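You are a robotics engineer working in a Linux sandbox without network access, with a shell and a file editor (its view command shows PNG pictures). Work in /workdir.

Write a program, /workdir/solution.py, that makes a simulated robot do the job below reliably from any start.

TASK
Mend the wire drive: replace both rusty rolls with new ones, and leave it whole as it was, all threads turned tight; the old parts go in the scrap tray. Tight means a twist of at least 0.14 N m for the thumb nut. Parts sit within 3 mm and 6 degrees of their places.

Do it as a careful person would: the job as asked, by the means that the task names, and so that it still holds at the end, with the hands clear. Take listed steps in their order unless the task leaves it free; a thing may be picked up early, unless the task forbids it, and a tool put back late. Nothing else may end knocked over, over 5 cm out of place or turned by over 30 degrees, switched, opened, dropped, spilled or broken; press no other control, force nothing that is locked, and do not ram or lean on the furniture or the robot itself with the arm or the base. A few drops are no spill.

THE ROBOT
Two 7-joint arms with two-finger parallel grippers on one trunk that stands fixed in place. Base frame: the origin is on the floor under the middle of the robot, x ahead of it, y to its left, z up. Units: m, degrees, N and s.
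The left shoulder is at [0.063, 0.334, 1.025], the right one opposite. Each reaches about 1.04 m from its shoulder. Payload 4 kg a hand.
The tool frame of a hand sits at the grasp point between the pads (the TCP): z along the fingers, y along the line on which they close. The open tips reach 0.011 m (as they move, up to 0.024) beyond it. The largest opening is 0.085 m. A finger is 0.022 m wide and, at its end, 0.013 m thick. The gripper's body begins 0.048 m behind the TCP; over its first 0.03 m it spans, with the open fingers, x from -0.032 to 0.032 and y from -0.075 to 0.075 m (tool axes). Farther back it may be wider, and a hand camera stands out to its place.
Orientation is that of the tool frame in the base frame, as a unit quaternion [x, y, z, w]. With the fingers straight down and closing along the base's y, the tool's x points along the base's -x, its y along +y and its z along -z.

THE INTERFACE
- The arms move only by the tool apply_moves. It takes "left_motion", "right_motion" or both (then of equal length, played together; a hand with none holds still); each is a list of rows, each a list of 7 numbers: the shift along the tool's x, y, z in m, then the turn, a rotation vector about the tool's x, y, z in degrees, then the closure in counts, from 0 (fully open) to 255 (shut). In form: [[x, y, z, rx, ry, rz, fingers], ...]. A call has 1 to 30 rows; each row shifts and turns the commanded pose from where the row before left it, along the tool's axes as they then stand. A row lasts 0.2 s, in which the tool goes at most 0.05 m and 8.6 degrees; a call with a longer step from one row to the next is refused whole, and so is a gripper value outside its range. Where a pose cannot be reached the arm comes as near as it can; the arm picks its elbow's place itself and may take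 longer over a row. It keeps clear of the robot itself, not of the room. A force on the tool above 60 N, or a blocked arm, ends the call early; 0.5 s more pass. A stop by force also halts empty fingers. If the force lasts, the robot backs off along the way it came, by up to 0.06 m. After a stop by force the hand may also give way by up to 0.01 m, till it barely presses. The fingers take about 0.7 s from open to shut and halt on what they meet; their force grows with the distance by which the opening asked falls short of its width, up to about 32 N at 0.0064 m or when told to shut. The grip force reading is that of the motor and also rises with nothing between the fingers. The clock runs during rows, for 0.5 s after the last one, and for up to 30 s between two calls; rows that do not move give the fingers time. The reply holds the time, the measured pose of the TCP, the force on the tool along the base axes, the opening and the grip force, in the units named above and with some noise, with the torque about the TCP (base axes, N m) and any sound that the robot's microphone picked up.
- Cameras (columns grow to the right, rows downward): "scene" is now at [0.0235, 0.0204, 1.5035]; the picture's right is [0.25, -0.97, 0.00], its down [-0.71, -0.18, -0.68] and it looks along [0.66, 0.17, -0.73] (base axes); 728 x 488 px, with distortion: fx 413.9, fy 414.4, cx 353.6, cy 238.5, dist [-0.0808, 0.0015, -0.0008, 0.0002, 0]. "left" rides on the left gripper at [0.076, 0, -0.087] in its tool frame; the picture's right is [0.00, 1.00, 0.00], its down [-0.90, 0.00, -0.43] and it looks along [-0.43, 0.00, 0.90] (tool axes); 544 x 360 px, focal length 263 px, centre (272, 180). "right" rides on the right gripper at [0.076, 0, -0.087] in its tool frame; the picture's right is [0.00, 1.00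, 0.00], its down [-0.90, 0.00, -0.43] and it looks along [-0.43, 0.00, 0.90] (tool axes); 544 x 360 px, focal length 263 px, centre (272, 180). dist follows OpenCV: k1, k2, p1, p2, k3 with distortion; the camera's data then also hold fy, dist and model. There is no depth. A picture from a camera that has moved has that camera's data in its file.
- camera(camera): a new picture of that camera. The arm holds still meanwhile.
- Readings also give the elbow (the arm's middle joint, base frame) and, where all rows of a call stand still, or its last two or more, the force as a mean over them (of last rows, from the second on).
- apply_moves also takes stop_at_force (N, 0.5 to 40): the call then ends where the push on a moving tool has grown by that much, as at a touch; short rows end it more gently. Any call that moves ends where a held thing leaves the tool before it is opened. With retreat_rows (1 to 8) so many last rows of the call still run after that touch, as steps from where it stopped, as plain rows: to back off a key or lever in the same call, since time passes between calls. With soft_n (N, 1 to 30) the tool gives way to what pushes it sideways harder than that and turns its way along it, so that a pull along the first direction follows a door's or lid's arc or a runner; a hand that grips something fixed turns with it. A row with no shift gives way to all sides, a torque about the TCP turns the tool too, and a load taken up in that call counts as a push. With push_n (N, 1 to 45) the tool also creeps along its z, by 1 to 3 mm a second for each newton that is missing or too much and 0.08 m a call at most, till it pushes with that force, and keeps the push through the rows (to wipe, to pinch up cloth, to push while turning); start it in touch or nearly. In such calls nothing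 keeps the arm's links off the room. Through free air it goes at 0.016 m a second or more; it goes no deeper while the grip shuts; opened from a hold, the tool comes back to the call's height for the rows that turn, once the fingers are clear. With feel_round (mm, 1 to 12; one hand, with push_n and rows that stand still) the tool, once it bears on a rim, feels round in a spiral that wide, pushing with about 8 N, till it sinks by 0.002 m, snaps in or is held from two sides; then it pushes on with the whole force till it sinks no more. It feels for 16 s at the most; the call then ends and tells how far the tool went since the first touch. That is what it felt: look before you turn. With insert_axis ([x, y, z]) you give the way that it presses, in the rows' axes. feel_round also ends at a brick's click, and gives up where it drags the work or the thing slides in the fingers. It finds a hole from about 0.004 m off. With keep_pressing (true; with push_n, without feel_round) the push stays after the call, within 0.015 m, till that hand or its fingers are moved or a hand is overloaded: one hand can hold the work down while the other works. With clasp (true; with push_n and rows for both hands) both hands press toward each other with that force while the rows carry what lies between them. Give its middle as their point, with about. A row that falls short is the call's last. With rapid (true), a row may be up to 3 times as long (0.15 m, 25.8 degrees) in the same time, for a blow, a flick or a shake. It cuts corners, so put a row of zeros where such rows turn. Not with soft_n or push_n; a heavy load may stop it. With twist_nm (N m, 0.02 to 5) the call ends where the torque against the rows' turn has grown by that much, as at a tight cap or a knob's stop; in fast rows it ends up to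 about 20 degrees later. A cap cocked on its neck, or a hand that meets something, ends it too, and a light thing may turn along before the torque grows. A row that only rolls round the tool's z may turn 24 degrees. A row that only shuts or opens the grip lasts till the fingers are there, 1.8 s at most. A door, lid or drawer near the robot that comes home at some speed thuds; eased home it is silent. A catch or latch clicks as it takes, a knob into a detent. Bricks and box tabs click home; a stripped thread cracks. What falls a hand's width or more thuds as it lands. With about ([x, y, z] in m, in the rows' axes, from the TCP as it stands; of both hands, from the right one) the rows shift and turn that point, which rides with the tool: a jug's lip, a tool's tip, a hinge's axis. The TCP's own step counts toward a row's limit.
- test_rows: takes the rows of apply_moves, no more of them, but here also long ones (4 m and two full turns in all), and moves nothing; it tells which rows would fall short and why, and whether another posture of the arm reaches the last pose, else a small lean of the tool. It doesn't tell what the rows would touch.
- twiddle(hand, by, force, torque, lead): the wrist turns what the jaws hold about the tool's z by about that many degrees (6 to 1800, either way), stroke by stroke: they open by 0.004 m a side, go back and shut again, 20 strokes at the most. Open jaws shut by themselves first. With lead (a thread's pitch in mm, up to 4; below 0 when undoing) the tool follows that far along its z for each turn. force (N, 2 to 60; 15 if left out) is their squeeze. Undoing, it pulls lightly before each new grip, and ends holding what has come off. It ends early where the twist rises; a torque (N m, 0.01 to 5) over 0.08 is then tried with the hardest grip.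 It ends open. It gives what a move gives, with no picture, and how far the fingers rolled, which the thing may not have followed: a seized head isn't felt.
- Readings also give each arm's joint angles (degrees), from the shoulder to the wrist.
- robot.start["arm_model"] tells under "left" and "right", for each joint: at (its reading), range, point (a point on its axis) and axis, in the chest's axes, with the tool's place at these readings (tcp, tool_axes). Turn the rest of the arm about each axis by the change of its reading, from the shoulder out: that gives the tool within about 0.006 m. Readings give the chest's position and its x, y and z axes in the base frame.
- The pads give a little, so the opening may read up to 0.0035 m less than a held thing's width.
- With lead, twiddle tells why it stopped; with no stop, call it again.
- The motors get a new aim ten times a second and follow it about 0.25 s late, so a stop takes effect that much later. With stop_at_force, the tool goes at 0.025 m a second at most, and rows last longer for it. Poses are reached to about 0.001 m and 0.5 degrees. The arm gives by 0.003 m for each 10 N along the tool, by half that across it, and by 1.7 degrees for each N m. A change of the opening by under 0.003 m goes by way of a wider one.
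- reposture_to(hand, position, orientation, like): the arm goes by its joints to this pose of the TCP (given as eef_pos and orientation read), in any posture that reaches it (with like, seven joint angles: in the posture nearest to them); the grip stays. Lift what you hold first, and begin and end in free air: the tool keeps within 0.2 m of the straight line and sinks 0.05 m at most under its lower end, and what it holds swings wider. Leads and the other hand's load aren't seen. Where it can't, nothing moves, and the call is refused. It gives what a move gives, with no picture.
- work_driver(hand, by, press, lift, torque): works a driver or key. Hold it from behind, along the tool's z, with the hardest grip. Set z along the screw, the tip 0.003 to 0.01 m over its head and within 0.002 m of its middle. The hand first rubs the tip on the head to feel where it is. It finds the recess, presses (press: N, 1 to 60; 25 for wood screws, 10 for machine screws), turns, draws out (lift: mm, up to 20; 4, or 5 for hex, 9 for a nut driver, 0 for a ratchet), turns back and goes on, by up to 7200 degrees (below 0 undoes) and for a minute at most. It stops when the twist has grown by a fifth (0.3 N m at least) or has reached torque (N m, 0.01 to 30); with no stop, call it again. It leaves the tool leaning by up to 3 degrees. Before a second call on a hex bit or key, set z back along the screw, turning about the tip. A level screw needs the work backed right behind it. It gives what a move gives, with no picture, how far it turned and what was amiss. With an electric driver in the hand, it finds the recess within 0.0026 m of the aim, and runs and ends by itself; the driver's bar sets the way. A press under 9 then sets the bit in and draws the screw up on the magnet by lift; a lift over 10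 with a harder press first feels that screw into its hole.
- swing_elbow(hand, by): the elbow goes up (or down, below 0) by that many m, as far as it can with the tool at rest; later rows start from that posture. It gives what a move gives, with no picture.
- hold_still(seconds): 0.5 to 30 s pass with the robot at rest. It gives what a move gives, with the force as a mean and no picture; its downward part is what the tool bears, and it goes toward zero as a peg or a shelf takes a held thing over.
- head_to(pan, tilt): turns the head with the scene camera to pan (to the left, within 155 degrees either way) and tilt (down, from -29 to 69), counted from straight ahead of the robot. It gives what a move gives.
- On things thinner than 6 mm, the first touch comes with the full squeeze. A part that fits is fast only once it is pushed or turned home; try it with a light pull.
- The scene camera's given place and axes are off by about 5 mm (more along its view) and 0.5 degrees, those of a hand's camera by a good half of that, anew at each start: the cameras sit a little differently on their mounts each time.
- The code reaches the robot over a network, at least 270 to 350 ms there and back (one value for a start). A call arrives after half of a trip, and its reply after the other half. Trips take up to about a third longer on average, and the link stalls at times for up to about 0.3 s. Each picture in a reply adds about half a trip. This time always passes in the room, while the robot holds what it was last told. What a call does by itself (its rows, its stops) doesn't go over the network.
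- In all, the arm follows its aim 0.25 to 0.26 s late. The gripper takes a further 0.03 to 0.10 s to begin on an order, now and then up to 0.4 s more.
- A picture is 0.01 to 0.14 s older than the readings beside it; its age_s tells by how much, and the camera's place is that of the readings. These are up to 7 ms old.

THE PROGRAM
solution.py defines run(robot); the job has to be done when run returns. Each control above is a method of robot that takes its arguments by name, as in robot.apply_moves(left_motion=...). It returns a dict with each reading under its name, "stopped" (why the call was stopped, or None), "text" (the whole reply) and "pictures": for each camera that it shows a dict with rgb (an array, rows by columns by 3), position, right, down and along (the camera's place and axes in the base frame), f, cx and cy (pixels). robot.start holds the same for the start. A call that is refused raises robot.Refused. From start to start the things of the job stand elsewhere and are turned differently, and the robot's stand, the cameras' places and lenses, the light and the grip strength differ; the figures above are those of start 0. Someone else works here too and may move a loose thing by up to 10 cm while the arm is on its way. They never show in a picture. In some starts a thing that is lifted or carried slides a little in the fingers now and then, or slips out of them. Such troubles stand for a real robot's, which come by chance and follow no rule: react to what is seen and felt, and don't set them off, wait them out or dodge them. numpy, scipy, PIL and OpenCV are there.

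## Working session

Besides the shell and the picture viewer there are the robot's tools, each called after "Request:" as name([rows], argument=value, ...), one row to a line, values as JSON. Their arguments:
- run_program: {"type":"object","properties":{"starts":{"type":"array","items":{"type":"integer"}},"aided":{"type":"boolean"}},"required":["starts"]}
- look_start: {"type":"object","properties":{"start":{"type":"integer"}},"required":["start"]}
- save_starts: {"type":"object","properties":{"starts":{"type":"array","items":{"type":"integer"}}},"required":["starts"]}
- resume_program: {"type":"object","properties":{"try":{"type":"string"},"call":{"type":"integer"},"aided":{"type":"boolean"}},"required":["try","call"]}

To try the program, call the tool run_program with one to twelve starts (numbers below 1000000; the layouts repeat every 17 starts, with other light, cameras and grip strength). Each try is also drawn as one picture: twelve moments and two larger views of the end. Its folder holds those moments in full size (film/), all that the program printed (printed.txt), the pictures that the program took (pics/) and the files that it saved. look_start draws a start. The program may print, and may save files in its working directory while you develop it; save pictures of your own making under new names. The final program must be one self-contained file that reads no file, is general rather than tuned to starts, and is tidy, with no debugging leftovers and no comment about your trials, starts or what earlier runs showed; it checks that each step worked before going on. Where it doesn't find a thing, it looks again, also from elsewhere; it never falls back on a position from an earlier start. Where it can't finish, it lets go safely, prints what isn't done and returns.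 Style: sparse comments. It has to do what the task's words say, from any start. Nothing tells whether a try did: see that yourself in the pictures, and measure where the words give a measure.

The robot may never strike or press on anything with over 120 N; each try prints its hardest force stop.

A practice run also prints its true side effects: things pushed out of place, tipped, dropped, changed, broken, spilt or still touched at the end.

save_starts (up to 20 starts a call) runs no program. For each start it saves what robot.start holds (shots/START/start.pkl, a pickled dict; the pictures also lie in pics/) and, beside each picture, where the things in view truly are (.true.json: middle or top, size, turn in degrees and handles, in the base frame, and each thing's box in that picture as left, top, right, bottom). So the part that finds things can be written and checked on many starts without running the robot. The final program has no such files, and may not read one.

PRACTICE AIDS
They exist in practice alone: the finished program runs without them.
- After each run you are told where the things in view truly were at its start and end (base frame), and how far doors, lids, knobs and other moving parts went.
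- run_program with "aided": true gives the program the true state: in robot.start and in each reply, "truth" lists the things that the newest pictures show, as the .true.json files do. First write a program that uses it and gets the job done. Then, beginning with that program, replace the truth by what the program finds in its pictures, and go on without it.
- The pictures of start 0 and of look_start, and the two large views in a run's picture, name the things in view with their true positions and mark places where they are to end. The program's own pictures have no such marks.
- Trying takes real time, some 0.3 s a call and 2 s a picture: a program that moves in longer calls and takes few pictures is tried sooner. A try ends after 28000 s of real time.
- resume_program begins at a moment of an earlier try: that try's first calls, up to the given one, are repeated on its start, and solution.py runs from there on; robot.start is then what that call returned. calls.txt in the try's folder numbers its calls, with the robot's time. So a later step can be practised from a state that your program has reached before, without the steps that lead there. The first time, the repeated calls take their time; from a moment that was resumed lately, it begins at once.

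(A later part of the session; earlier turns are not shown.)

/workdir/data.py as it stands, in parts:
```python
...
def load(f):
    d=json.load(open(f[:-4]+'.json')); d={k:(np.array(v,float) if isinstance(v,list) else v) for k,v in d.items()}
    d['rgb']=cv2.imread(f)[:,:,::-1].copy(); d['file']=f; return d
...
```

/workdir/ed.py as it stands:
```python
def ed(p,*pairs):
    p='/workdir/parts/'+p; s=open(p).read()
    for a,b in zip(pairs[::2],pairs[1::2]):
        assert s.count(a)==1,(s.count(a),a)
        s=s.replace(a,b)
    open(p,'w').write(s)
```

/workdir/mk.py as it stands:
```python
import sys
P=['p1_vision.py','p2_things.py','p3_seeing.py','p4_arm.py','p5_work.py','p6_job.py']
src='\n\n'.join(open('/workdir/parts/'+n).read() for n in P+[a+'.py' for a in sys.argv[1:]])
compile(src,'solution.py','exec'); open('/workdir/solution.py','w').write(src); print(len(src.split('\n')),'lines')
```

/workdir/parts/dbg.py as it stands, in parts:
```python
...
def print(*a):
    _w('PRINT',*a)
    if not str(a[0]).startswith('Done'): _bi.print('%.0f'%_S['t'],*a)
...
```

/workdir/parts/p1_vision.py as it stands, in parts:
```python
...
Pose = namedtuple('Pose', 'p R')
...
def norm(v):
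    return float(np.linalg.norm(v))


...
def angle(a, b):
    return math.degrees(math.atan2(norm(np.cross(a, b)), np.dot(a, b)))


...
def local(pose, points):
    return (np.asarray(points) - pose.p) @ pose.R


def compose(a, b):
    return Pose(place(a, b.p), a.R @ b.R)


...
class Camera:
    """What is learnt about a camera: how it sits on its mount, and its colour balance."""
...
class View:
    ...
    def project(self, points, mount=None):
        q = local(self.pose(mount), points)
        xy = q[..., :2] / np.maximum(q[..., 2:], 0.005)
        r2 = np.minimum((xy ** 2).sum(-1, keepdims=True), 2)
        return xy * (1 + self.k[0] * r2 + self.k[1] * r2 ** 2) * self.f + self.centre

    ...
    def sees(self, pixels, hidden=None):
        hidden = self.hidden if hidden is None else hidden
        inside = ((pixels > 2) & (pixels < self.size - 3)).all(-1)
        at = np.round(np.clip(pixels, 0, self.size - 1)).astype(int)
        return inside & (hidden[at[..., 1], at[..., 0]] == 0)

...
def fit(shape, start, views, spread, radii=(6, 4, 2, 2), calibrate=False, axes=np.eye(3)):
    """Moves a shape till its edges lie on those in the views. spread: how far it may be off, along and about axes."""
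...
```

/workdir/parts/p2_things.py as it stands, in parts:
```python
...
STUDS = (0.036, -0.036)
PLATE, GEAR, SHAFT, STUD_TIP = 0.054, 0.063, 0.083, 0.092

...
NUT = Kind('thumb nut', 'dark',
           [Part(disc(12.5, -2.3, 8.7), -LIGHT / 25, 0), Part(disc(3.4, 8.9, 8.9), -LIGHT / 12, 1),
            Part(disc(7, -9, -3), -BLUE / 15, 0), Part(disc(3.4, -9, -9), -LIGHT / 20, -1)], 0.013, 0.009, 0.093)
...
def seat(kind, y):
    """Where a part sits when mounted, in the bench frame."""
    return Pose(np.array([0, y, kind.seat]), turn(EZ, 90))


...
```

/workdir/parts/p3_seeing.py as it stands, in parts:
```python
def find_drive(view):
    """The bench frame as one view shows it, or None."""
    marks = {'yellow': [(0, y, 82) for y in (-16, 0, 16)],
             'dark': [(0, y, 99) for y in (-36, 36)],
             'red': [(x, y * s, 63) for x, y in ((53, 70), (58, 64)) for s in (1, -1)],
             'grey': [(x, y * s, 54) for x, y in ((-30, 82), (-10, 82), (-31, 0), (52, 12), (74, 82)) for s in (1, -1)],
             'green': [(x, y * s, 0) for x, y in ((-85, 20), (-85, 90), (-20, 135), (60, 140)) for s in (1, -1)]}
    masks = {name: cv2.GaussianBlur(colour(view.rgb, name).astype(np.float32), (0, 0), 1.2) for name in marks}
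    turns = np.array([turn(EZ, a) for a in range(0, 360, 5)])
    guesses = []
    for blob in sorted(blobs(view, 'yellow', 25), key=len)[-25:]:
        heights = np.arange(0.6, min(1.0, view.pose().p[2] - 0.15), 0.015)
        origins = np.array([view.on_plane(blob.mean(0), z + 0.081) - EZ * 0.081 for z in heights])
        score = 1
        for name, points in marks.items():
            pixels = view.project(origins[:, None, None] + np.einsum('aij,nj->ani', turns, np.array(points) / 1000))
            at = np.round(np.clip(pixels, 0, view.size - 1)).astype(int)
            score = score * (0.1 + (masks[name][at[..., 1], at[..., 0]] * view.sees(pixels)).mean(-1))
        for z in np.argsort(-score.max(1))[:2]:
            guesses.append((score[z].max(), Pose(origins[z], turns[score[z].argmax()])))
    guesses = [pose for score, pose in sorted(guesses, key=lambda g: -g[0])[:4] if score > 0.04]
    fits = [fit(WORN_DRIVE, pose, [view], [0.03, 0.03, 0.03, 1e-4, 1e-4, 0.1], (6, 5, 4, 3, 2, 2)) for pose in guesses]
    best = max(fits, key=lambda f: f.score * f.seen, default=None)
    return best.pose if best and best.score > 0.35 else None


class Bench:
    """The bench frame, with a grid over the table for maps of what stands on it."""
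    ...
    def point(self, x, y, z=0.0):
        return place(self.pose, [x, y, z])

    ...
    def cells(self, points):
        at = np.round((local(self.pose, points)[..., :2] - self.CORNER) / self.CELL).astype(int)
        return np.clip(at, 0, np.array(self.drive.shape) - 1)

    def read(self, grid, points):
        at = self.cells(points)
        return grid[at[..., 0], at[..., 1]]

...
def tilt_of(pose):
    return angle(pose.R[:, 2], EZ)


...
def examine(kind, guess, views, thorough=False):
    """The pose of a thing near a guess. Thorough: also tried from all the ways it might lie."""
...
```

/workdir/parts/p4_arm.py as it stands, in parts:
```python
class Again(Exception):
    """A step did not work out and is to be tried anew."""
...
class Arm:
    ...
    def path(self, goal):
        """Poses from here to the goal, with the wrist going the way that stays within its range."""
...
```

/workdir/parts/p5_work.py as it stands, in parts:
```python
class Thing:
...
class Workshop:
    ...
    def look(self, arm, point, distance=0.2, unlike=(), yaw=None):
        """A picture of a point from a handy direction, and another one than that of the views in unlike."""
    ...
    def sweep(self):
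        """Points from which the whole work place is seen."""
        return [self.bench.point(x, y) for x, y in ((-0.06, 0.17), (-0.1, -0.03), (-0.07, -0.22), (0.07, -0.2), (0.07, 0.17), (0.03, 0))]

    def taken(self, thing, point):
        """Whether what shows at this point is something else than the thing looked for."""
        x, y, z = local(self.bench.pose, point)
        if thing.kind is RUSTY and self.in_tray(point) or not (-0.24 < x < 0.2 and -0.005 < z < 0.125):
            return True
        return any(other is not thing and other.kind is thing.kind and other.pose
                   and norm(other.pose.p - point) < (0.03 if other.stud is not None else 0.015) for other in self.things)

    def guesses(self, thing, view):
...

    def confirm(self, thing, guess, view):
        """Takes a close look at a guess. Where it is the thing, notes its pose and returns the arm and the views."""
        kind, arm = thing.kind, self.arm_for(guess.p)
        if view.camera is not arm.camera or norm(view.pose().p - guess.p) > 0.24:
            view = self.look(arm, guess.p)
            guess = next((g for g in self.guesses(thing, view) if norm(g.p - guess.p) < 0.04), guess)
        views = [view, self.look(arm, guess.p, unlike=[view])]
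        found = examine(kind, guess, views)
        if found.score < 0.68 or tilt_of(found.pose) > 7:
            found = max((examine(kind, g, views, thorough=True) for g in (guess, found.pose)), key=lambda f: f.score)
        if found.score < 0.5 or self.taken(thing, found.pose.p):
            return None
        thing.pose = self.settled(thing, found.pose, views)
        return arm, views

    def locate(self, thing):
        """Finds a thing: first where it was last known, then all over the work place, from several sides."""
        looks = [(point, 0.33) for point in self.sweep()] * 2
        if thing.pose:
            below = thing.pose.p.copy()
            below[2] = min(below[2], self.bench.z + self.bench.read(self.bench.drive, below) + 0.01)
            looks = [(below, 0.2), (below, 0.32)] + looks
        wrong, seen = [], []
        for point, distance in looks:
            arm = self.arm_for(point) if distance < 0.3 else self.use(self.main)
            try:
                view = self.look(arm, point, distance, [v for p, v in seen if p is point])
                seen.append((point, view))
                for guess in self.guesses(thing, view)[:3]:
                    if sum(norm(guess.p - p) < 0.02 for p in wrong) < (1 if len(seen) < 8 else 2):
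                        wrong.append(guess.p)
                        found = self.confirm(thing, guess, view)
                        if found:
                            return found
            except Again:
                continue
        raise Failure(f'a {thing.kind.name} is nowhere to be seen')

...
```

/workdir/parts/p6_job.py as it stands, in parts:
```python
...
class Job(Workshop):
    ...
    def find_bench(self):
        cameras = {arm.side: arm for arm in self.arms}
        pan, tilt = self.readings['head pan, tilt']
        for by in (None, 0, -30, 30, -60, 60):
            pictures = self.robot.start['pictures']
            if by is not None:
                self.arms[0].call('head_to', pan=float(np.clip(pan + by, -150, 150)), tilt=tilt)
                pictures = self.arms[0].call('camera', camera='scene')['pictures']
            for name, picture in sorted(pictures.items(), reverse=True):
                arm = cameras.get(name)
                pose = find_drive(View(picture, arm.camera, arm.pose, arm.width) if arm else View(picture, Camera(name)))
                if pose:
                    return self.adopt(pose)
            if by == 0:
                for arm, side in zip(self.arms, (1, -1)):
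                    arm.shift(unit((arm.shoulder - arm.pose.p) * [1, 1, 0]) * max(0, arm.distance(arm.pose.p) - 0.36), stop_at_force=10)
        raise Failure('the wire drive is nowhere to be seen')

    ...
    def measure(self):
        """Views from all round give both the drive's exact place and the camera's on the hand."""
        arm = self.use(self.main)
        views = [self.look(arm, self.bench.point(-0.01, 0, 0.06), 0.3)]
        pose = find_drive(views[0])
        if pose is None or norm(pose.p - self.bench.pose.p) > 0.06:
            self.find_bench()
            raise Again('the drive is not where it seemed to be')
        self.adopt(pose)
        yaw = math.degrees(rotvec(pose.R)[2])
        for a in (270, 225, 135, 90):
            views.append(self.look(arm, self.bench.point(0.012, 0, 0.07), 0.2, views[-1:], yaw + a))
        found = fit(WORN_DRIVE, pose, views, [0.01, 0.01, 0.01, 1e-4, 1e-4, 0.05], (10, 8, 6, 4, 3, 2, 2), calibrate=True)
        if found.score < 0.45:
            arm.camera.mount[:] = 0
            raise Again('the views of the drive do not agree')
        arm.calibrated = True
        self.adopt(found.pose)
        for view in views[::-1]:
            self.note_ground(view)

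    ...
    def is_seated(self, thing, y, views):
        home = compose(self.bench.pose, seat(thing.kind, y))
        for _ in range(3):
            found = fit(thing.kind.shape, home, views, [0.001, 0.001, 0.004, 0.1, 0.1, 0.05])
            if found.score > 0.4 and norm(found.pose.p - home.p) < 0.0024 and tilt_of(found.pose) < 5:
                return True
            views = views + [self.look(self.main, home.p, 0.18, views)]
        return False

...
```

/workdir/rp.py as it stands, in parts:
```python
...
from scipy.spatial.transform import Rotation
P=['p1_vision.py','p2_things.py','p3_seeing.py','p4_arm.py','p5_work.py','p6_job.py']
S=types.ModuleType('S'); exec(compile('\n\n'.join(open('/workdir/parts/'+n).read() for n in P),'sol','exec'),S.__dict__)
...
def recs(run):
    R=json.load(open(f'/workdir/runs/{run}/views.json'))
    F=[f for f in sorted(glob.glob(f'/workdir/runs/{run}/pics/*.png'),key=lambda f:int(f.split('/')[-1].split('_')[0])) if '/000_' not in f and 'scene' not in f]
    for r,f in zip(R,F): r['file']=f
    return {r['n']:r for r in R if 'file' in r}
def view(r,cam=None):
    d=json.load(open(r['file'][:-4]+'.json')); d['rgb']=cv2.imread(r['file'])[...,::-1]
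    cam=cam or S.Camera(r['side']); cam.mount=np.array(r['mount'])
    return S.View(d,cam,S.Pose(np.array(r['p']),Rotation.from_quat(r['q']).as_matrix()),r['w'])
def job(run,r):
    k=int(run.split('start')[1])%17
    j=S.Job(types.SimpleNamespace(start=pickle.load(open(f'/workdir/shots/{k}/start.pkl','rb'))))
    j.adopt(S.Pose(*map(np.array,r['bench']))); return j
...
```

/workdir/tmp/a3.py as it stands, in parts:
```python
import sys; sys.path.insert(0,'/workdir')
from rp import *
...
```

```bash
cd /workdir && cat > tmp/e1.py <<'EOF'
import sys; sys.path.insert(0,'/workdir')
from ed import ed
ed('p6_job.py',
"""        home = compose(self.bench.pose, seat(thing.kind, y))
        for _ in range(3):
            found = fit(thing.kind.shape, home, views, [0.001, 0.001, 0.004, 0.1, 0.1, 0.05])
""",
"""        home = compose(self.bench.pose, seat(thing.kind, y))
        shape, spread = thing.kind.shape, [0.001, 0.001, 0.004, 0.1, 0.1, 0.05]
        if thing.kind is NUT:
            shape, spread = shape[:1], [3e-4, 3e-4, 0.004, 1e-4, 1e-4, 1e-4]
        for _ in range(4):
            found = fit(shape, home, views, spread)
""",
"""        views = [self.look(arm, self.bench.point(-0.01, 0, 0.06), 0.3)]
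        pose = find_drive(views[0])
        if pose is None or norm(pose.p - self.bench.pose.p) > 0.06:
            self.find_bench()
            raise Again('the drive is not where it seemed to be')
""",
"""        views = []
        for _ in range(3):
            views.append(self.look(arm, self.bench.point(-0.01, 0, 0.06), 0.3, views))
            pose = find_drive(views[-1])
            if pose and norm(pose.p - self.bench.pose.p) < 0.06:
                break
        else:
            self.find_bench()
            raise Again('the drive is not where it seemed to be')
""")
ed('p2_things.py',"PLATE, GEAR, SHAFT, STUD_TIP = 0.054, 0.063, 0.083, 0.092","PLATE, GEAR, STUD_TIP = 0.054, 0.063, 0.092")
EOF
python3 tmp/e1.py && cat tmp/a2.py tmp/a3.py
```

```text
import sys; sys.path.insert(0,'/workdir')
from rp import *
from mont import mont
ims=[]
for run in ('013_start5','013_start12'):
    R=recs(run); v=view(R[3]); 
    fit0=S.fit
    def f(*a,**k):
        r=fit0(*a,**k); print(run,a[1].p,np.degrees(S.rotvec(a[1].R)[2]).round(),'->',r.pose.p,np.degrees(S.rotvec(r.pose.R)[2]).round(),round(r.score,2),round(r.seen,2)); return r
    S.fit=f; S.find_drive(v); S.fit=fit0
    P=S.Pose(*map(np.array,R[max(R)]['bench'])); r=S.fit(S.WORN_DRIVE,P,[v],[0.03]*3+[1e-4,1e-4,0.1]); print('true',P.p,r.pose.p,r.score)
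    im=cv2.imread(R[3]['file']); m=np.zeros_like(im)
    for n,c in (('yellow',(0,255,255)),('red',(0,0,255)),('grey',(150,150,150)),('black',(255,0,0)),('green',(0,120,0))): m[S.colour(v.rgb,n)]=c
    ims+=[np.hstack([im,m])]
R=recs('013_start2'); j=job('013_start2',R[435]); vs=[view(R[n]) for n in (435,437,439)]
home=S.compose(j.bench.pose,S.seat(S.NUT,-0.036))
ims.append(np.hstack([draw(v,[(S.NUT.shape,home)])[180:540,360:722] for v in vs]+[np.zeros((360,2,3),np.uint8)]))
cv2.imwrite('tmp/o.png',np.vstack(ims))
import sys; sys.path.insert(0,'/workdir')
from rp import *
import os,collections
K={k.name:k for k in (S.NUT,S.BAR,S.NEW,S.RUSTY)}
D=collections.defaultdict(list)
for d in sorted(glob.glob('runs/01[23]_*')):
    run=os.path.basename(d); R=recs(run); cams={}
    for n,r in R.items():
        if n<12 and 0: continue
        v=view(r,cams.setdefault(r['side'],S.Camera(r['side'])))
        if not np.any(r['mount']): v.camera.mount=np.array([x for x in R.values() if x['side']==r['side']][-1]['mount'])
        for t in r['truth']:
            k=K.get(t['name'])
            if not k or t['tilt']>2: continue
            p=np.array(t['centre'])
            if S.norm(p-r['p'])<0.035: continue
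            zb=p[2]-0.74
            if k in (S.NEW,S.RUSTY) and 0.06<zb<0.075: continue
            P=S.Pose(p,S.turn(S.EZ,t['yaw']))
            face=S.box(-18,18,-5,5,4,4) if k is S.BAR else S.disc(8,8.7,8.7,sides=12) if k is S.NUT else S.disc(13.8 if k is S.NEW else 18.3,6,6,sides=12)
            px=v.project(S.place(P,face))
            if not v.sees(px).all(): continue
            c=v.sample(px[None])[0]
            D[k.name].append((*np.median(c,0),S.colour(c,k.colour).mean(),S.norm(v.pose().p-p),n,int(run.split('start')[1])))
pickle.dump(dict(D),open('tmp/col.pkl','wb'))
for k,a in D.items():
    a=np.array(a); r,g,b=(a[:,:3]+4).T; w,c=np.log(r/g),np.log(b/g); q=[0,1,5,25,50,75,95,99,100]
    print(k,len(a),'miss',(a[:,3]<0.5).mean().round(3)); print(' g',np.percentile(g,q)); print(' warm',np.percentile(w,q)); print(' cold',np.percentile(c,q))
```

```bash
cd /workdir && cat > tmp/a5.py <<'EOF'
import sys; sys.path.insert(0,'/workdir')
from rp import *
import os,collections
kind={'n':S.NUT,'b':S.BAR,'w':S.NEW,'r':S.RUSTY}[sys.argv[1]]
false=[];hit=0;miss=[]
for d in sorted(glob.glob(sys.argv[2] if len(sys.argv)>2 else 'runs/01[23]_*')):
    run=os.path.basename(d); R=recs(run); cams={}
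    j=job(run,R[max(R)])
    for t in j.things: t.pose=None; t.stud=None
    th=S.Thing(kind)
    for n,r in list(R.items())[5::3]:
        if r['w']<0.06: continue
        v=view(r,cams.setdefault(r['side'],S.Camera(r['side'])))
        T=[np.array(t['centre']) for t in r['truth'] if t['name']==kind.name]
        G=j.guesses(th,v)
        for g in G:
            if not any(S.norm(g.p-t)<0.02 for t in T):
                false.append((run,n,(S.local(j.bench.pose,g.p)*1000).round(),round(S.examine(kind,g,[v]).score,2)))
        for t in T:
            px=v.project(t[None]+np.array([[0.015,0,0],[-0.015,0,0],[0,0.015,0],[0,-0.015,0]]))
            if not v.sees(px).all() or S.norm(t-v.pose().p)>0.42: continue
            if any(S.norm(g.p-t)<0.02 for g in G): hit+=1
            else: miss.append((run,n,(S.local(j.bench.pose,t)*1000).round(),round(S.norm(t-v.pose().p),2)))
print('hit',hit,'miss',len(miss),'false',len(false))
for m in miss[:25]: print('miss',*m)
for f in sorted(false,key=lambda f:-f[3])[:30]: print('false',*f)
EOF
time python3 tmp/a5.py n
```

```text
hit 153 miss 7 false 120
miss 012_start13 426 [ -0. -36.  93.] 0.21
miss 013_start10 19 [ 0. 36. 93.] 0.35
miss 013_start12 19 [  0. -36.  92.] 0.32
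miss 013_start2 435 [  0. -36.  93.] 0.21
miss 013_start5 19 [-1. 36. 94.] 0.29
miss 013_start5 19 [ -1. -36.  94.] 0.33
miss 013_start9 336 [-0. 37. 93.] 0.29
false 013_start4 221 [ 14. -49. 111.] 0.85
false 013_start2 435 [ -0. -32. 116.] 0.8
false 013_start8 172 [ 11.  24. 103.] 0.79
false 013_start9 170 [  9.  25. 101.] 0.76
false 013_start10 19 [-8. 53. 77.] 0.71
false 013_start11 173 [ 8. 24. 92.] 0.71
false 013_start5 19 [  2. -52.  78.] 0.71
false 013_start11 424 [  8. -36.  74.] 0.69
false 013_start8 129 [ -32. -248.   15.] 0.69
false 012_start13 426 [  5. -32. 113.] 0.67
false 013_start1 186 [-10. -39.  91.] 0.67
false 013_start5 19 [ 2. 24. 77.] 0.65
false 013_start8 246 [  1. -41.  61.] 0.63
false 013_start10 408 [ 5. 43. 65.] 0.6
false 013_start9 232 [-10. 161.  11.] 0.58
false 013_start10 408 [  3. -39.  71.] 0.57
false 013_start8 191 [-18.  17.  86.] 0.57
false 013_start4 155 [120.  13.  62.] 0.56
false 013_start8 191 [-10. -39.  70.] 0.55
false 013_start4 179 [-4. 16. 89.] 0.54
false 013_start11 215 [-13. -39.  88.] 0.53
false 013_start16 145 [ 73. -40.  72.] 0.51
false 013_start8 204 [-12.  23.  78.] 0.51
false 013_start1 13 [113. 110.  14.] 0.49
false 013_start16 205 [63. 56. 80.] 0.49
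false 013_start11 353 [ 84. 197.  12.] 0.47
false 013_start4 155 [144.  19.   7.] 0.46
false 013_start8 129 [94. 10. 62.] 0.46
false 013_start1 148 [120.  12.  64.] 0.45
false 013_start5 19 [   9. -123.   11.] 0.45
real	1m34.085s
user	1m32.546s
sys	0m2.204s
```

```bash
cd /workdir && cat > tmp/a6.py <<'EOF'
import sys; sys.path.insert(0,'/workdir')
from rp import *
import os,collections
kind={'n':S.NUT,'b':S.BAR,'w':S.NEW,'r':S.RUSTY}[sys.argv[1]]
out=[];tru=[]
for d in sorted(glob.glob(sys.argv[2] if len(sys.argv)>2 else 'runs/013_*')):
    run=os.path.basename(d); R=recs(run); cams={}
    j=job(run,R[max(R)])
    for t in j.things: t.pose=None; t.stud=None
    th=S.Thing(kind); L=list(R.items())[6:]
    for (n,r),(n2,r2) in zip(L,L[1:]):
        if r['w']<0.08 or r2['w']<0.08 or r['side']!=r2['side'] or n2-n>3: continue
        cam=cams.setdefault(r['side'],S.Camera(r['side']))
        v,v2=view(r,cam),view(r2,cam)
        T=[np.array(t['centre']) for t in r['truth']+r2['truth'] if t['name']==kind.name]
        for g in j.guesses(th,v):
            if not v2.sees(v2.project(g.p[None])).all() or S.angle(v.pose().p-g.p,v2.pose().p-g.p)<15: continue
            if any(S.norm(g.p-t)<0.025 for t in T): continue
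            views=[v,v2]; found=S.examine(kind,g,views)
            if found.score<0.68 or S.tilt_of(found.pose)>7:
                found=max((S.examine(kind,x,views,thorough=True) for x in (g,found.pose)),key=lambda f:f.score)
            if not any(S.norm(found.pose.p-t)<0.01 for t in T):
                out.append((run,n,(S.local(j.bench.pose,found.pose.p)*1000).round(),round(found.score,2),round(S.tilt_of(found.pose)),j.taken(th,found.pose.p),round(S.angle(v.pose().p-g.p,v2.pose().p-g.p))))
print(len(out))
for f in sorted(out,key=lambda f:-f[3])[:30]: print('false',*f)
EOF
time python3 tmp/a6.py n
```

```text
70
false 013_start12 176 [  7.  27. 101.] 0.48 9 False 30
false 013_start1 186 [-10. -38.  91.] 0.47 10 False 42
false 013_start5 171 [ 11.  25. 102.] 0.46 15 False 32
false 013_start8 172 [ 11.  24. 104.] 0.46 14 False 32
false 013_start10 150 [  3. 230.  33.] 0.45 55 False 15
false 013_start4 177 [  9.  24. 102.] 0.45 13 False 30
false 013_start9 170 [ 10.  25. 102.] 0.45 14 False 30
false 013_start11 173 [10. 24. 97.] 0.43 27 False 29
false 013_start9 150 [-97. 188.  30.] 0.43 42 False 18
false 013_start11 191 [-11. -48.  83.] 0.42 37 False 26
false 013_start5 191 [  8. -47.  88.] 0.41 29 False 32
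false 013_start8 129 [91. 13. 59.] 0.41 109 False 24
false 013_start8 440 [-222. -111.   10.] 0.41 119 False 32
false 013_start5 17 [  12. -111.    5.] 0.4 94 False 34
false 013_start15 184 [  2.  20. 111.] 0.39 14 False 57
false 013_start15 208 [ -4. -29. 128.] 0.39 2 True 31
false 013_start9 406 [-225.  118.    8.] 0.39 115 False 19
false 013_start16 15 [-222.  254.   12.] 0.38 112 False 29
false 013_start8 246 [  13. -102.    1.] 0.38 98 False 26
false 013_start9 170 [-218.   78.   13.] 0.38 127 False 16
false 013_start10 17 [  5. -60.  70.] 0.37 0 False 74
false 013_start2 146 [-166.  145.   19.] 0.37 127 False 15
false 013_start4 19 [   9. -118.   70.] 0.37 54 False 65
false 013_start11 215 [-13. -40.  88.] 0.36 12 False 46
false 013_start12 421 [-19. 263.  21.] 0.36 74 False 40
false 013_start4 17 [  12. -102.    8.] 0.36 18 False 59
false 013_start10 172 [10. 26. 94.] 0.35 34 False 34
false 013_start4 427 [ 36. 165.  21.] 0.35 63 False 49
false 013_start1 15 [-90. 267.  26.] 0.34 144 False 31
false 013_start10 17 [  12. -117.   16.] 0.34 32 False 60
real	5m0.979s
user	4m58.542s
sys	0m2.747s
```

```bash
cd /workdir && python3 - <<'EOF'
import glob,re,collections,numpy as np
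D=collections.defaultdict(list)
for f in sorted(glob.glob('runs/01[123]_*/log.txt')):
    L=open(f).read().split('\n')
    for i,l in enumerate(L):
        if '> confirm' in l:
            k=i-1
            while '> examine' not in L[k]: k-=1
            m=re.search(r'examine (\w+ \w+).*s(\d\.\d+) v',L[k])
            D[m.group(1),'None' not in l[-8:]].append(float(m.group(2)))
for k,v in D.items(): print(k,len(v),np.percentile(v,[0,5,25,50,100]).round(2))
EOF
```

```text
('keeper bar', True) 29 [0.75 0.76 0.8  0.84 0.93]
('rusty roll', True) 29 [0.72 0.8  0.82 0.85 0.89]
('new roll', True) 40 [0.7  0.75 0.85 0.88 0.94]
('thumb nut', True) 29 [0.56 0.62 0.67 0.71 0.82]
('thumb nut', False) 2 [0.19 0.19 0.21 0.23 0.27]
```

```bash
cd /workdir && cat > tmp/e2.py <<'EOF'
import sys; sys.path.insert(0,'/workdir')
from ed import ed
ed('p5_work.py',
"""    def confirm(self, thing, guess, view):
""","""    def confirm(self, thing, guess, view, lenient):
""",
"""        if found.score < 0.5 or self.taken(thing, found.pose.p):
""","""        expected = thing.pose and norm(found.pose.p - thing.pose.p) < 0.006
        if found.score < (0.48 if lenient or expected else 0.55) or self.taken(thing, found.pose.p):
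""",
"""                for guess in self.guesses(thing, view)[:3]:
                    if sum(norm(guess.p - p) < 0.02 for p in wrong) < (1 if len(seen) < 8 else 2):
                        wrong.append(guess.p)
                        found = self.confirm(thing, guess, view)
""","""                lenient = len(seen) > len(looks) - len(self.sweep())
                for guess in self.guesses(thing, view)[:3]:
                    if sum(norm(guess.p - p) < 0.02 for p in wrong) < 1 + lenient:
                        wrong.append(guess.p)
                        found = self.confirm(thing, guess, view, lenient)
""",
"""            return True
        return any(other is not thing""","""            return True
        if thing.kind is NUT and z < cv2.erode(self.bench.drive, np.ones((3, 3)))[tuple(self.bench.cells(point))] - 0.004:
            return True
        return any(other is not thing""")
EOF
python3 tmp/e2.py && python3 mk.py dbg && cat > tmp/a7.py <<'EOF'
import sys; sys.path.insert(0,'/workdir')
from rp import *
for k in range(17):
    st=pickle.load(open(f'shots/{k}/start.pkl','rb'))
    T=json.load(open(glob.glob(f'shots/{k}/**/*scene*.true.json',recursive=True)[0]))
    T=T if isinstance(T,list) else T.get('things',T)
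    bar=[t for t in T if t['name']=='keeper bar']
    out=[]
    for name,pic in st['pictures'].items():
        P=S.find_drive(S.View(pic,S.Camera(name)))
        out.append((name,None if P is None else (round(S.norm(P.p+[0,0,0.079]-bar[0].get('centre',bar[0].get('middle')))*1000) if bar else P.p.round(3))))
    print(k,out)
EOF
python3 tmp/a7.py
```

```text
1617 lines
0 [('scene', 18), ('right', None), ('left', None)]
1 [('scene', 14), ('right', 5), ('left', 7)]
2 [('scene', 8), ('right', 447), ('left', None)]
3 [('scene', 6), ('right', None), ('left', None)]
4 [('scene', 10), ('right', None), ('left', 3)]
5 [('scene', 12), ('right', None), ('left', None)]
6 [('scene', 4), ('right', None), ('left', None)]
7 [('scene', 13), ('right', None), ('left', 5)]
8 [('scene', 11), ('right', None), ('left', None)]
9 [('scene', 4), ('right', 6), ('left', None)]
10 [('scene', 12), ('right', 6), ('left', None)]
11 [('scene', 9), ('right', None), ('left', 3)]
12 [('scene', 13), ('right', None), ('left', 5)]
13 [('scene', 9), ('right', 4), ('left', None)]
14 [('scene', 5), ('right', None), ('left', None)]
15 [('scene', 8), ('right', None), ('left', 6)]
16 [('scene', 7), ('right', 4), ('left', None)]
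```

```bash
cd /workdir && cat > tmp/a8.py <<'EOF'
import sys; sys.path.insert(0,'/workdir')
from rp import *
fit0=S.fit; F=[]
def f(*a,**k):
    r=fit0(*a,**k); F.append(r); return r
S.fit=f
for k in range(17):
    st=pickle.load(open(f'shots/{k}/start.pkl','rb'))
    out=[]
    for name,pic in st['pictures'].items():
        F.clear()
        tool=None if name=='scene' else S.Pose(np.array(st[name+'_eef_pos']),Rotation.from_quat(st[name+'_orientation']).as_matrix())
        P=S.find_drive(S.View(pic,S.Camera(name),tool,0.085))
        b=max(F,key=lambda f:f.score*f.seen,default=None)
        out.append((name,None if b is None else (round(b.score,2),round(b.seen,2),P is not None)))
    print(k,out)
EOF
python3 tmp/a8.py
```

```text
0 [('scene', (0.57, 0.62, True)), ('right', (0.23, 0.42, False)), ('left', (0.12, 0.36, False))]
1 [('scene', (0.58, 0.63, True)), ('right', (0.33, 0.59, False)), ('left', (0.53, 0.58, True))]
2 [('scene', (0.6, 0.62, True)), ('right', (0.4, 0.52, True)), ('left', (0.44, 0.33, True))]
3 [('scene', (0.56, 0.63, True)), ('right', (0.14, 0.6, False)), ('left', (0.1, 0.47, False))]
4 [('scene', (0.58, 0.62, True)), ('right', (0.21, 0.6, False)), ('left', (0.57, 0.58, True))]
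5 [('scene', (0.57, 0.61, True)), ('right', None), ('left', (0.16, 0.58, False))]
6 [('scene', (0.59, 0.62, True)), ('right', (0.19, 0.53, False)), ('left', (0.5, 0.39, True))]
7 [('scene', (0.57, 0.62, True)), ('right', (0.15, 0.58, False)), ('left', (0.16, 0.58, False))]
8 [('scene', (0.59, 0.64, True)), ('right', (0.16, 0.59, False)), ('left', (0.42, 0.33, True))]
9 [('scene', (0.54, 0.61, True)), ('right', (0.64, 0.61, True)), ('left', None)]
10 [('scene', (0.57, 0.63, True)), ('right', (0.65, 0.63, True)), ('left', None)]
11 [('scene', (0.56, 0.62, True)), ('right', (0.19, 0.59, False)), ('left', (0.55, 0.54, True))]
12 [('scene', (0.57, 0.62, True)), ('right', (0.39, 0.43, True)), ('left', None)]
13 [('scene', (0.58, 0.63, True)), ('right', (0.63, 0.63, True)), ('left', None)]
14 [('scene', (0.58, 0.62, True)), ('right', (0.16, 0.62, False)), ('left', (0.18, 0.34, False))]
15 [('scene', (0.59, 0.62, True)), ('right', (0.16, 0.56, False)), ('left', (0.5, 0.31, True))]
16 [('scene', (0.59, 0.62, True)), ('right', (0.68, 0.53, True)), ('left', None)]
```

View /workdir/shots/2/pics/000_right.png

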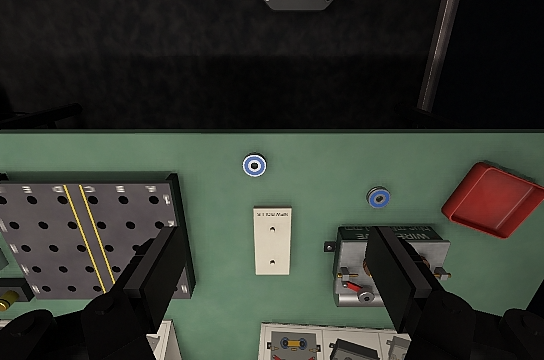

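```bash
cd /workdir && cat > tmp/e3.py <<'EOF'
import sys; sys.path.insert(0,'/workdir')
from ed import ed
ed('p3_seeing.py',"def find_drive(view):","def find_drive(view, least):","best.score > 0.35 else None\n\n\nclass Bench","best.score > least else None\n\n\nclass Bench")
ed('p6_job.py',
"""        for by in (None, 0, -30, 30, -60, 60):
""","""        for by in [None] * (self.bench is None) + [0, -30, 30, -60, 60]:
""",
"""                pose = find_drive(View(picture, arm.camera, arm.pose, arm.width) if arm else View(picture, Camera(name)))
""","""                view = View(picture, arm.camera, arm.pose, arm.width) if arm else View(picture, Camera(name))
                pose = find_drive(view, 0.48 if arm else 0.4)
""",
"pose = find_drive(views[-1])","pose = find_drive(views[-1], 0.35)")
EOF
python3 tmp/e3.py && python3 mk.py dbg
```

```text
1618 lines
```

Request:
run_program(starts=[6,7,14,117,120,123,126,129,132,135,138,141], aided=true)

```text
start 6: the program ran to its end; ended at 979 s after 429 calls; force stops 0; side effects: none; picture: runs/014_start6/film.png
truly, at the start (base frame, m): new roll middle [0.547, -0.088, 0.746], turned -66.0 degrees; new roll middle [0.598, 0.07, 0.746], turned -12.0 degrees; keeper bar middle [0.704, 0.12, 0.819], turned -90.0 degrees; thumb nut middle [0.704, 0.156, 0.833], turned -90.0 degrees; thumb nut middle [0.704, 0.084, 0.833], turned -90.0 degrees; rusty roll middle [0.704, 0.156, 0.809], turned -90.0 degrees; rusty roll middle [0.704, 0.084, 0.809], turned -90.0 degrees; scrap top [0.727, 0.339, 0.744], turned -58.0 degrees; scrap tray middle [0.727, 0.339, 0.755], turned -58.0 degrees; roll board middle [0.701, -0.095, 0.75], turned -90.0 degrees
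truly, at the end (base frame, m): new roll middle [0.704, 0.156, 0.809], turned -127.0 degrees; new roll middle [0.705, 0.084, 0.809], turned -103.0 degrees; keeper bar middle [0.704, 0.119, 0.819], turned -90.0 degrees; thumb nut middle [0.704, 0.156, 0.833], turned -169.0 degrees; thumb nut middle [0.704, 0.084, 0.833], turned -105.0 degrees; rusty roll middle [0.742, 0.318, 0.75], turned -15.0 degrees; rusty roll middle [0.714, 0.361, 0.75], turned -74.0 degrees; scrap top [0.727, 0.339, 0.744], turned -58.0 degrees; scrap tray middle [0.727, 0.339, 0.755], turned -58.0 degrees; roll board middle [0.701, -0.095, 0.75], turned -90.0 degrees
483 Trying again: the new roll is no longer where it was.
end 978 s

start 7: the program ran to its end; ended at 950 s after 412 calls; force stops 0; side effects: none; picture: runs/014_start7/film.png
truly, at the start (base frame, m): new roll middle [0.569, 0.097, 0.746], turned -32.0 degrees; new roll middle [0.645, 0.044, 0.746], turned -86.0 degrees; keeper bar middle [0.704, 0.17, 0.819], turned -90.0 degrees; thumb nut middle [0.704, 0.206, 0.833], turned -90.0 degrees; thumb nut middle [0.704, 0.134, 0.833], turned -90.0 degrees; rusty roll middle [0.704, 0.206, 0.809], turned -90.0 degrees; rusty roll middle [0.704, 0.134, 0.809], turned -90.0 degrees; scrap top [0.712, 0.414, 0.744], turned -111.0 degrees; scrap tray middle [0.712, 0.414, 0.755], turned -111.0 degrees; roll board middle [0.701, -0.045, 0.75], turned -90.0 degrees
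truly, at the end (base frame, m): new roll middle [0.705, 0.206, 0.809], turned -62.0 degrees; new roll middle [0.704, 0.133, 0.809], turned 154.0 degrees; keeper bar middle [0.705, 0.169, 0.819], turned -90.0 degrees; thumb nut middle [0.704, 0.206, 0.833], turned 175.0 degrees; thumb nut middle [0.704, 0.134, 0.833], turned -102.0 degrees; rusty roll middle [0.704, 0.391, 0.75], turned 75.0 degrees; rusty roll middle [0.723, 0.436, 0.75], turned 45.0 degrees; scrap top [0.712, 0.414, 0.744], turned -111.0 degrees; roll board middle [0.701, -0.045, 0.75], turned -90.0 degrees; scrap tray middle [0.712, 0.414, 0.755], turned -111.0 degrees; leaflet middle [0.953, 0.289, 0.873], turned -76.0 degrees
end 949 s

start 14: the program ran to its end; ended at 959 s after 423 calls; force stops 0; side effects: none; picture: runs/014_start14/film.png
truly, at the start (base frame, m): new roll middle [0.598, 0.105, 0.746], turned -109.0 degrees; new roll middle [0.562, -0.055, 0.746], turned 102.0 degrees; keeper bar middle [0.704, 0.17, 0.819], turned -90.0 degrees; thumb nut middle [0.704, 0.206, 0.833], turned -90.0 degrees; thumb nut middle [0.704, 0.134, 0.833], turned -90.0 degrees; rusty roll middle [0.704, 0.206, 0.809], turned -90.0 degrees; rusty roll middle [0.704, 0.134, 0.809], turned -90.0 degrees; scrap top [0.665, 0.357, 0.744], turned -70.0 degrees; roll board middle [0.701, -0.045, 0.75], turned -90.0 degrees; scrap tray middle [0.665, 0.357, 0.755], turned -70.0 degrees
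truly, at the end (base frame, m): new roll middle [0.704, 0.133, 0.809], turned 163.0 degrees; new roll middle [0.704, 0.205, 0.809], turned 103.0 degrees; keeper bar middle [0.704, 0.169, 0.819], turned -90.0 degrees; thumb nut middle [0.704, 0.206, 0.833], turned -157.0 degrees; thumb nut middle [0.704, 0.134, 0.833], turned -92.0 degrees; rusty roll middle [0.674, 0.333, 0.75], turned -75.0 degrees; rusty roll middle [0.656, 0.379, 0.75], turned 90.0 degrees; scrap top [0.665, 0.357, 0.744], turned -70.0 degrees; scrap tray middle [0.665, 0.357, 0.755], turned -70.0 degrees; roll board middle [0.701, -0.045, 0.75], turned -90.0 degrees
end 958 s

start 117: the program ran to its end; ended at 982 s after 422 calls; force stops 0; side effects: none; picture: runs/014_start117/film.png
truly, at the start (base frame, m): new roll middle [0.619, 0.134, 0.746], turned 164.0 degrees; new roll middle [0.728, -0.17, 0.746], turned -57.0 degrees; keeper bar middle [0.704, 0.12, 0.819], turned -90.0 degrees; thumb nut middle [0.704, 0.156, 0.833], turned -90.0 degrees; thumb nut middle [0.704, 0.084, 0.833], turned -90.0 degrees; rusty roll middle [0.704, 0.156, 0.809], turned -90.0 degrees; rusty roll middle [0.704, 0.084, 0.809], turned -90.0 degrees; scrap top [0.753, 0.353, 0.744], turned -115.0 degrees; scrap tray middle [0.753, 0.353, 0.755], turned -115.0 degrees
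truly, at the end (base frame, m): new roll middle [0.704, 0.155, 0.809], turned 74.0 degrees; new roll middle [0.704, 0.084, 0.809], turned -102.0 degrees; keeper bar middle [0.705, 0.119, 0.819], turned -90.0 degrees; thumb nut middle [0.704, 0.156, 0.833], turned -179.0 degrees; thumb nut middle [0.704, 0.084, 0.833], turned -94.0 degrees; rusty roll middle [0.764, 0.377, 0.75], turned -105.0 degrees; rusty roll middle [0.743, 0.33, 0.75], turned 30.0 degrees; scrap top [0.753, 0.353, 0.744], turned -115.0 degrees; roll board middle [0.701, -0.095, 0.75], turned -90.0 degrees; scrap tray middle [0.753, 0.353, 0.755], turned -115.0 degrees
end 982 s

start 120: the program ran to its end; ended at 1040 s after 457 calls; force stops 0; side effects: none; picture: runs/014_start120/film.png
truly, at the start (base frame, m): new roll middle [0.719, -0.066, 0.746], turned -51.0 degrees; new roll middle [0.646, 0.157, 0.746], turned 108.0 degrees; keeper bar middle [0.704, 0.22, 0.819], turned -90.0 degrees; thumb nut middle [0.704, 0.256, 0.833], turned -90.0 degrees; thumb nut middle [0.704, 0.184, 0.833], turned -90.0 degrees; rusty roll middle [0.704, 0.256, 0.809], turned -90.0 degrees; rusty roll middle [0.704, 0.184, 0.809], turned -90.0 degrees; scrap top [0.655, 0.433, 0.744], turned -89.0 degrees; scrap tray middle [0.655, 0.433, 0.755], turned -89.0 degrees
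truly, at the end (base frame, m): new roll middle [0.704, 0.183, 0.809], turned -16.0 degrees; new roll middle [0.703, 0.256, 0.809], turned -45.0 degrees; keeper bar middle [0.704, 0.22, 0.819], turned -90.0 degrees; thumb nut middle [0.704, 0.256, 0.833], turned 175.0 degrees; thumb nut middle [0.704, 0.184, 0.833], turned -112.0 degrees; rusty roll middle [0.655, 0.458, 0.75], turned -75.0 degrees; rusty roll middle [0.656, 0.408, 0.75], turned 60.0 degrees; scrap top [0.655, 0.433, 0.744], turned -89.0 degrees; scrap tray middle [0.655, 0.433, 0.755], turned -89.0 degrees; long mitred tube middle [0.651, -0.55, 0.75], turned -180.0 degrees; roll board middle [0.701, 0.005, 0.75], turned -90.0 degrees; short mitred tube middle [0.651, -0.61, 0.75], turned -180.0 degrees; cross tube middle [0.651, -0.67, 0.75], turned 0.0 degrees; locating pin middle [0.821, -0.535, 0.77], turned -90.0 degrees
540 Trying again: the new roll is no longer where it was.
end 1040 s

start 123: the program ran to its end; ended at 1022 s after 463 calls; force stops 0; side effects: none; picture: runs/014_start123/film.png
truly, at the start (base frame, m): new roll middle [0.76, -0.201, 0.746], turned 166.0 degrees; new roll middle [0.562, -0.149, 0.746], turned 30.0 degrees; keeper bar middle [0.704, 0.12, 0.819], turned -90.0 degrees; thumb nut middle [0.704, 0.156, 0.833], turned -90.0 degrees; thumb nut middle [0.704, 0.084, 0.833], turned -90.0 degrees; rusty roll middle [0.704, 0.156, 0.809], turned -90.0 degrees; rusty roll middle [0.704, 0.084, 0.809], turned -90.0 degrees; scrap top [0.693, 0.338, 0.744], turned -85.0 degrees; roll board middle [0.701, -0.095, 0.75], turned -90.0 degrees
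truly, at the end (base frame, m): new roll middle [0.705, 0.084, 0.809], turned 105.0 degrees; new roll middle [0.704, 0.155, 0.809], turned 30.0 degrees; keeper bar middle [0.703, 0.12, 0.819], turned -90.0 degrees; thumb nut middle [0.704, 0.156, 0.833], turned -171.0 degrees; thumb nut middle [0.704, 0.084, 0.833], turned -105.0 degrees; rusty roll middle [0.694, 0.317, 0.75], turned -75.0 degrees; rusty roll middle [0.689, 0.362, 0.75], turned 90.0 degrees; scrap top [0.693, 0.338, 0.744], turned -85.0 degrees; scrap tray middle [0.693, 0.338, 0.755], turned -85.0 degrees; roll board middle [0.701, -0.095, 0.75], turned -90.0 degrees; long mitred tube middle [0.651, -0.65, 0.75], turned -180.0 degrees; short mitred tube middle [0.651, -0.71, 0.75], turned -180.0 degrees
end 1022 s

start 126: the program ran to its end; ended at 966 s after 432 calls; force stops 0; side effects: none; picture: runs/014_start126/film.png
truly, at the start (base frame, m): new roll middle [0.569, 0.097, 0.746], turned -32.0 degrees; new roll middle [0.645, 0.044, 0.746], turned -86.0 degrees; keeper bar middle [0.704, 0.17, 0.819], turned -90.0 degrees; thumb nut middle [0.704, 0.206, 0.833], turned -90.0 degrees; thumb nut middle [0.704, 0.134, 0.833], turned -90.0 degrees; rusty roll middle [0.704, 0.206, 0.809], turned -90.0 degrees; rusty roll middle [0.704, 0.134, 0.809], turned -90.0 degrees; scrap top [0.712, 0.414, 0.744], turned -111.0 degrees; roll board middle [0.701, -0.045, 0.75], turned -90.0 degrees; scrap tray middle [0.712, 0.414, 0.755], turned -111.0 degrees
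truly, at the end (base frame, m): new roll middle [0.704, 0.133, 0.809], turned -123.0 degrees; new roll middle [0.704, 0.206, 0.809], turned -71.0 degrees; keeper bar middle [0.704, 0.169, 0.819], turned -90.0 degrees; thumb nut middle [0.704, 0.206, 0.833], turned -165.0 degrees; thumb nut middle [0.704, 0.134, 0.833], turned -132.0 degrees; rusty roll middle [0.722, 0.439, 0.75], turned -30.0 degrees; rusty roll middle [0.702, 0.391, 0.75], turned 30.0 degrees; scrap top [0.712, 0.414, 0.744], turned -111.0 degrees; roll board middle [0.701, -0.045, 0.75], turned -90.0 degrees; scrap tray middle [0.712, 0.414, 0.755], turned -111.0 degrees; long mitred tube middle [0.651, -0.6, 0.75], turned -180.0 degrees; leaflet middle [0.953, 0.289, 0.873], turned -76.0 degrees
end 966 s

start 129: the program ran to its end; ended at 970 s after 443 calls; force stops 0; side effects: none; picture: runs/014_start129/film.png
truly, at the start (base frame, m): new roll middle [0.398, -0.48, 0.746], turned 64.0 degrees; new roll middle [0.292, -0.709, 0.746], turned -35.0 degrees; keeper bar middle [0.548, -0.519, 0.819], turned -135.0 degrees; thumb nut middle [0.573, -0.493, 0.833], turned -135.0 degrees; thumb nut middle [0.522, -0.544, 0.833], turned -135.0 degrees; rusty roll middle [0.573, -0.493, 0.809], turned -135.0 degrees; rusty roll middle [0.522, -0.544, 0.809], turned -135.0 degrees; scrap top [0.769, -0.386, 0.744], turned -168.0 degrees; roll board middle [0.393, -0.669, 0.75], turned -135.0 degrees
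truly, at the end (base frame, m): new roll middle [0.522, -0.544, 0.809], turned -179.0 degrees; new roll middle [0.573, -0.494, 0.809], turned 116.0 degrees; keeper bar middle [0.548, -0.519, 0.819], turned -136.0 degrees; thumb nut middle [0.573, -0.493, 0.833], turned -167.0 degrees; thumb nut middle [0.522, -0.544, 0.833], turned -128.0 degrees; rusty roll middle [0.743, -0.391, 0.75], turned -150.0 degrees; rusty roll middle [0.794, -0.38, 0.75], turned 179.0 degrees; scrap top [0.769, -0.386, 0.744], turned -168.0 degrees; roll board middle [0.393, -0.669, 0.75], turned -135.0 degrees; scrap tray middle [0.769, -0.386, 0.755], turned -168.0 degrees
end 969 s

start 132: the program ran to its end; ended at 962 s after 431 calls; force stops 0; side effects: none; picture: runs/014_start132/film.png
truly, at the start (base frame, m): new roll middle [0.405, -0.401, 0.746], turned 23.0 degrees; new roll middle [0.391, -0.671, 0.756], turned 16.0 degrees; keeper bar middle [0.512, -0.483, 0.819], turned -135.0 degrees; thumb nut middle [0.538, -0.458, 0.833], turned -135.0 degrees; thumb nut middle [0.487, -0.509, 0.833], turned -135.0 degrees; rusty roll middle [0.538, -0.458, 0.809], turned -135.0 degrees; rusty roll middle [0.487, -0.509, 0.809], turned -135.0 degrees; scrap top [0.591, -0.263, 0.744], turned -137.0 degrees; scrap tray middle [0.591, -0.263, 0.755], turned -137.0 degrees; roll board middle [0.387, -0.618, 0.75], turned -128.0 degrees
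truly, at the end (base frame, m): new roll middle [0.538, -0.457, 0.809], turned 68.0 degrees; new roll middle [0.487, -0.509, 0.809], turned -166.0 degrees; keeper bar middle [0.512, -0.483, 0.819], turned -135.0 degrees; thumb nut middle [0.538, -0.458, 0.833], turned -173.0 degrees; thumb nut middle [0.487, -0.509, 0.833], turned -167.0 degrees; rusty roll middle [0.609, -0.245, 0.75], turned -120.0 degrees; rusty roll middle [0.575, -0.281, 0.75], turned 30.0 degrees; scrap top [0.591, -0.263, 0.744], turned -137.0 degrees; roll board middle [0.387, -0.618, 0.75], turned -128.0 degrees; scrap tray middle [0.591, -0.263, 0.755], turned -137.0 degrees
end 961 s

start 135: the program ran to its end; ended at 966 s after 433 calls; force stops 0; side effects: none; picture: runs/014_start135/film.png
truly, at the start (base frame, m): new roll middle [0.745, -0.266, 0.75], turned -39.0 degrees; new roll middle [0.567, -0.498, 0.758], turned -57.0 degrees; keeper bar middle [0.654, -0.342, 0.819], turned -135.0 degrees; thumb nut middle [0.679, -0.317, 0.833], turned -135.0 degrees; thumb nut middle [0.628, -0.367, 0.833], turned -135.0 degrees; rusty roll middle [0.679, -0.317, 0.809], turned -135.0 degrees; rusty roll middle [0.628, -0.367, 0.809], turned -135.0 degrees; scrap top [0.779, -0.123, 0.744], turned -165.0 degrees; roll board middle [0.51, -0.455, 0.75], turned -149.0 degrees
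truly, at the end (base frame, m): new roll middle [0.629, -0.367, 0.809], turned -38.0 degrees; new roll middle [0.679, -0.316, 0.809], turned 79.0 degrees; keeper bar middle [0.654, -0.342, 0.819], turned -135.0 degrees; thumb nut middle [0.679, -0.317, 0.833], turned -147.0 degrees; thumb nut middle [0.628, -0.367, 0.833], turned 150.0 degrees; rusty roll middle [0.802, -0.115, 0.75], turned -150.0 degrees; rusty roll middle [0.754, -0.13, 0.75], turned -166.0 degrees; scrap top [0.779, -0.123, 0.744], turned -165.0 degrees; roll board middle [0.516, -0.456, 0.75], turned -149.0 degrees; scrap tray middle [0.779, -0.123, 0.755], turned -165.0 degrees
604 Trying again: the fingers did not close on the thumb nut.
end 965 s

start 138: the program ran to its end; ended at 930 s after 406 calls; force stops 0; side effects: none; picture: runs/014_start138/film.png
truly, at the start (base frame, m): new roll middle [0.538, -0.125, 0.746], turned 42.0 degrees; new roll middle [0.602, 0.095, 0.746], turned -124.0 degrees; keeper bar middle [0.704, 0.12, 0.819], turned -90.0 degrees; thumb nut middle [0.704, 0.156, 0.833], turned -90.0 degrees; thumb nut middle [0.704, 0.084, 0.833], turned -90.0 degrees; rusty roll middle [0.704, 0.156, 0.809], turned -90.0 degrees; rusty roll middle [0.704, 0.084, 0.809], turned -90.0 degrees; scrap top [0.605, 0.293, 0.744], turned -111.0 degrees; scrap tray middle [0.605, 0.293, 0.755], turned -111.0 degrees; roll board middle [0.701, -0.095, 0.75], turned -90.0 degrees
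truly, at the end (base frame, m): new roll middle [0.703, 0.156, 0.809], turned -46.0 degrees; new roll middle [0.704, 0.084, 0.809], turned 146.0 degrees; keeper bar middle [0.704, 0.119, 0.819], turned -90.0 degrees; thumb nut middle [0.704, 0.156, 0.833], turned -157.0 degrees; thumb nut middle [0.704, 0.084, 0.833], turned -87.0 degrees; rusty roll middle [0.616, 0.318, 0.75], turned -90.0 degrees; rusty roll middle [0.597, 0.269, 0.75], turned 30.0 degrees; scrap top [0.605, 0.293, 0.744], turned -111.0 degrees; scrap tray middle [0.605, 0.293, 0.755], turned -111.0 degrees; roll board middle [0.701, -0.095, 0.75], turned -90.0 degrees; long mitred tube middle [0.651, -0.65, 0.75], turned -180.0 degrees; short mitred tube middle [0.651, -0.71, 0.75], turned -180.0 degrees; cross tube middle [0.651, -0.77, 0.75], turned 0.0 degrees
end 929 s

start 141: the program ran to its end; ended at 1054 s after 475 calls; force stops 0; side effects: none; picture: runs/014_start141/film.png
truly, at the start (base frame, m): new roll middle [0.732, 0.195, 0.748], turned -160.0 degrees; new roll middle [0.6, 0.323, 0.746], turned 141.0 degrees; keeper bar middle [0.704, 0.32, 0.819], turned -90.0 degrees; thumb nut middle [0.704, 0.356, 0.833], turned -90.0 degrees; thumb nut middle [0.704, 0.284, 0.833], turned -90.0 degrees; rusty roll middle [0.704, 0.356, 0.809], turned -90.0 degrees; rusty roll middle [0.704, 0.284, 0.809], turned -90.0 degrees; scrap top [0.715, 0.554, 0.744], turned -95.0 degrees; scrap tray middle [0.715, 0.554, 0.755], turned -95.0 degrees
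truly, at the end (base frame, m): new roll middle [0.705, 0.356, 0.809], turned 139.0 degrees; new roll middle [0.704, 0.283, 0.809], turned 51.0 degrees; keeper bar middle [0.704, 0.32, 0.819], turned -91.0 degrees; thumb nut middle [0.704, 0.356, 0.833], turned 180.0 degrees; thumb nut middle [0.704, 0.284, 0.833], turned -148.0 degrees; rusty roll middle [0.718, 0.58, 0.75], turned 90.0 degrees; rusty roll middle [0.713, 0.531, 0.75], turned 60.0 degrees; scrap top [0.715, 0.554, 0.744], turned -95.0 degrees; roll board middle [0.701, 0.105, 0.75], turned -90.0 degrees; scrap tray middle [0.715, 0.554, 0.755], turned -95.0 degrees; long mitred tube middle [0.651, -0.45, 0.75], turned -180.0 degrees
615 Trying again: the keeper bar slipped out.
end 1053 s
```

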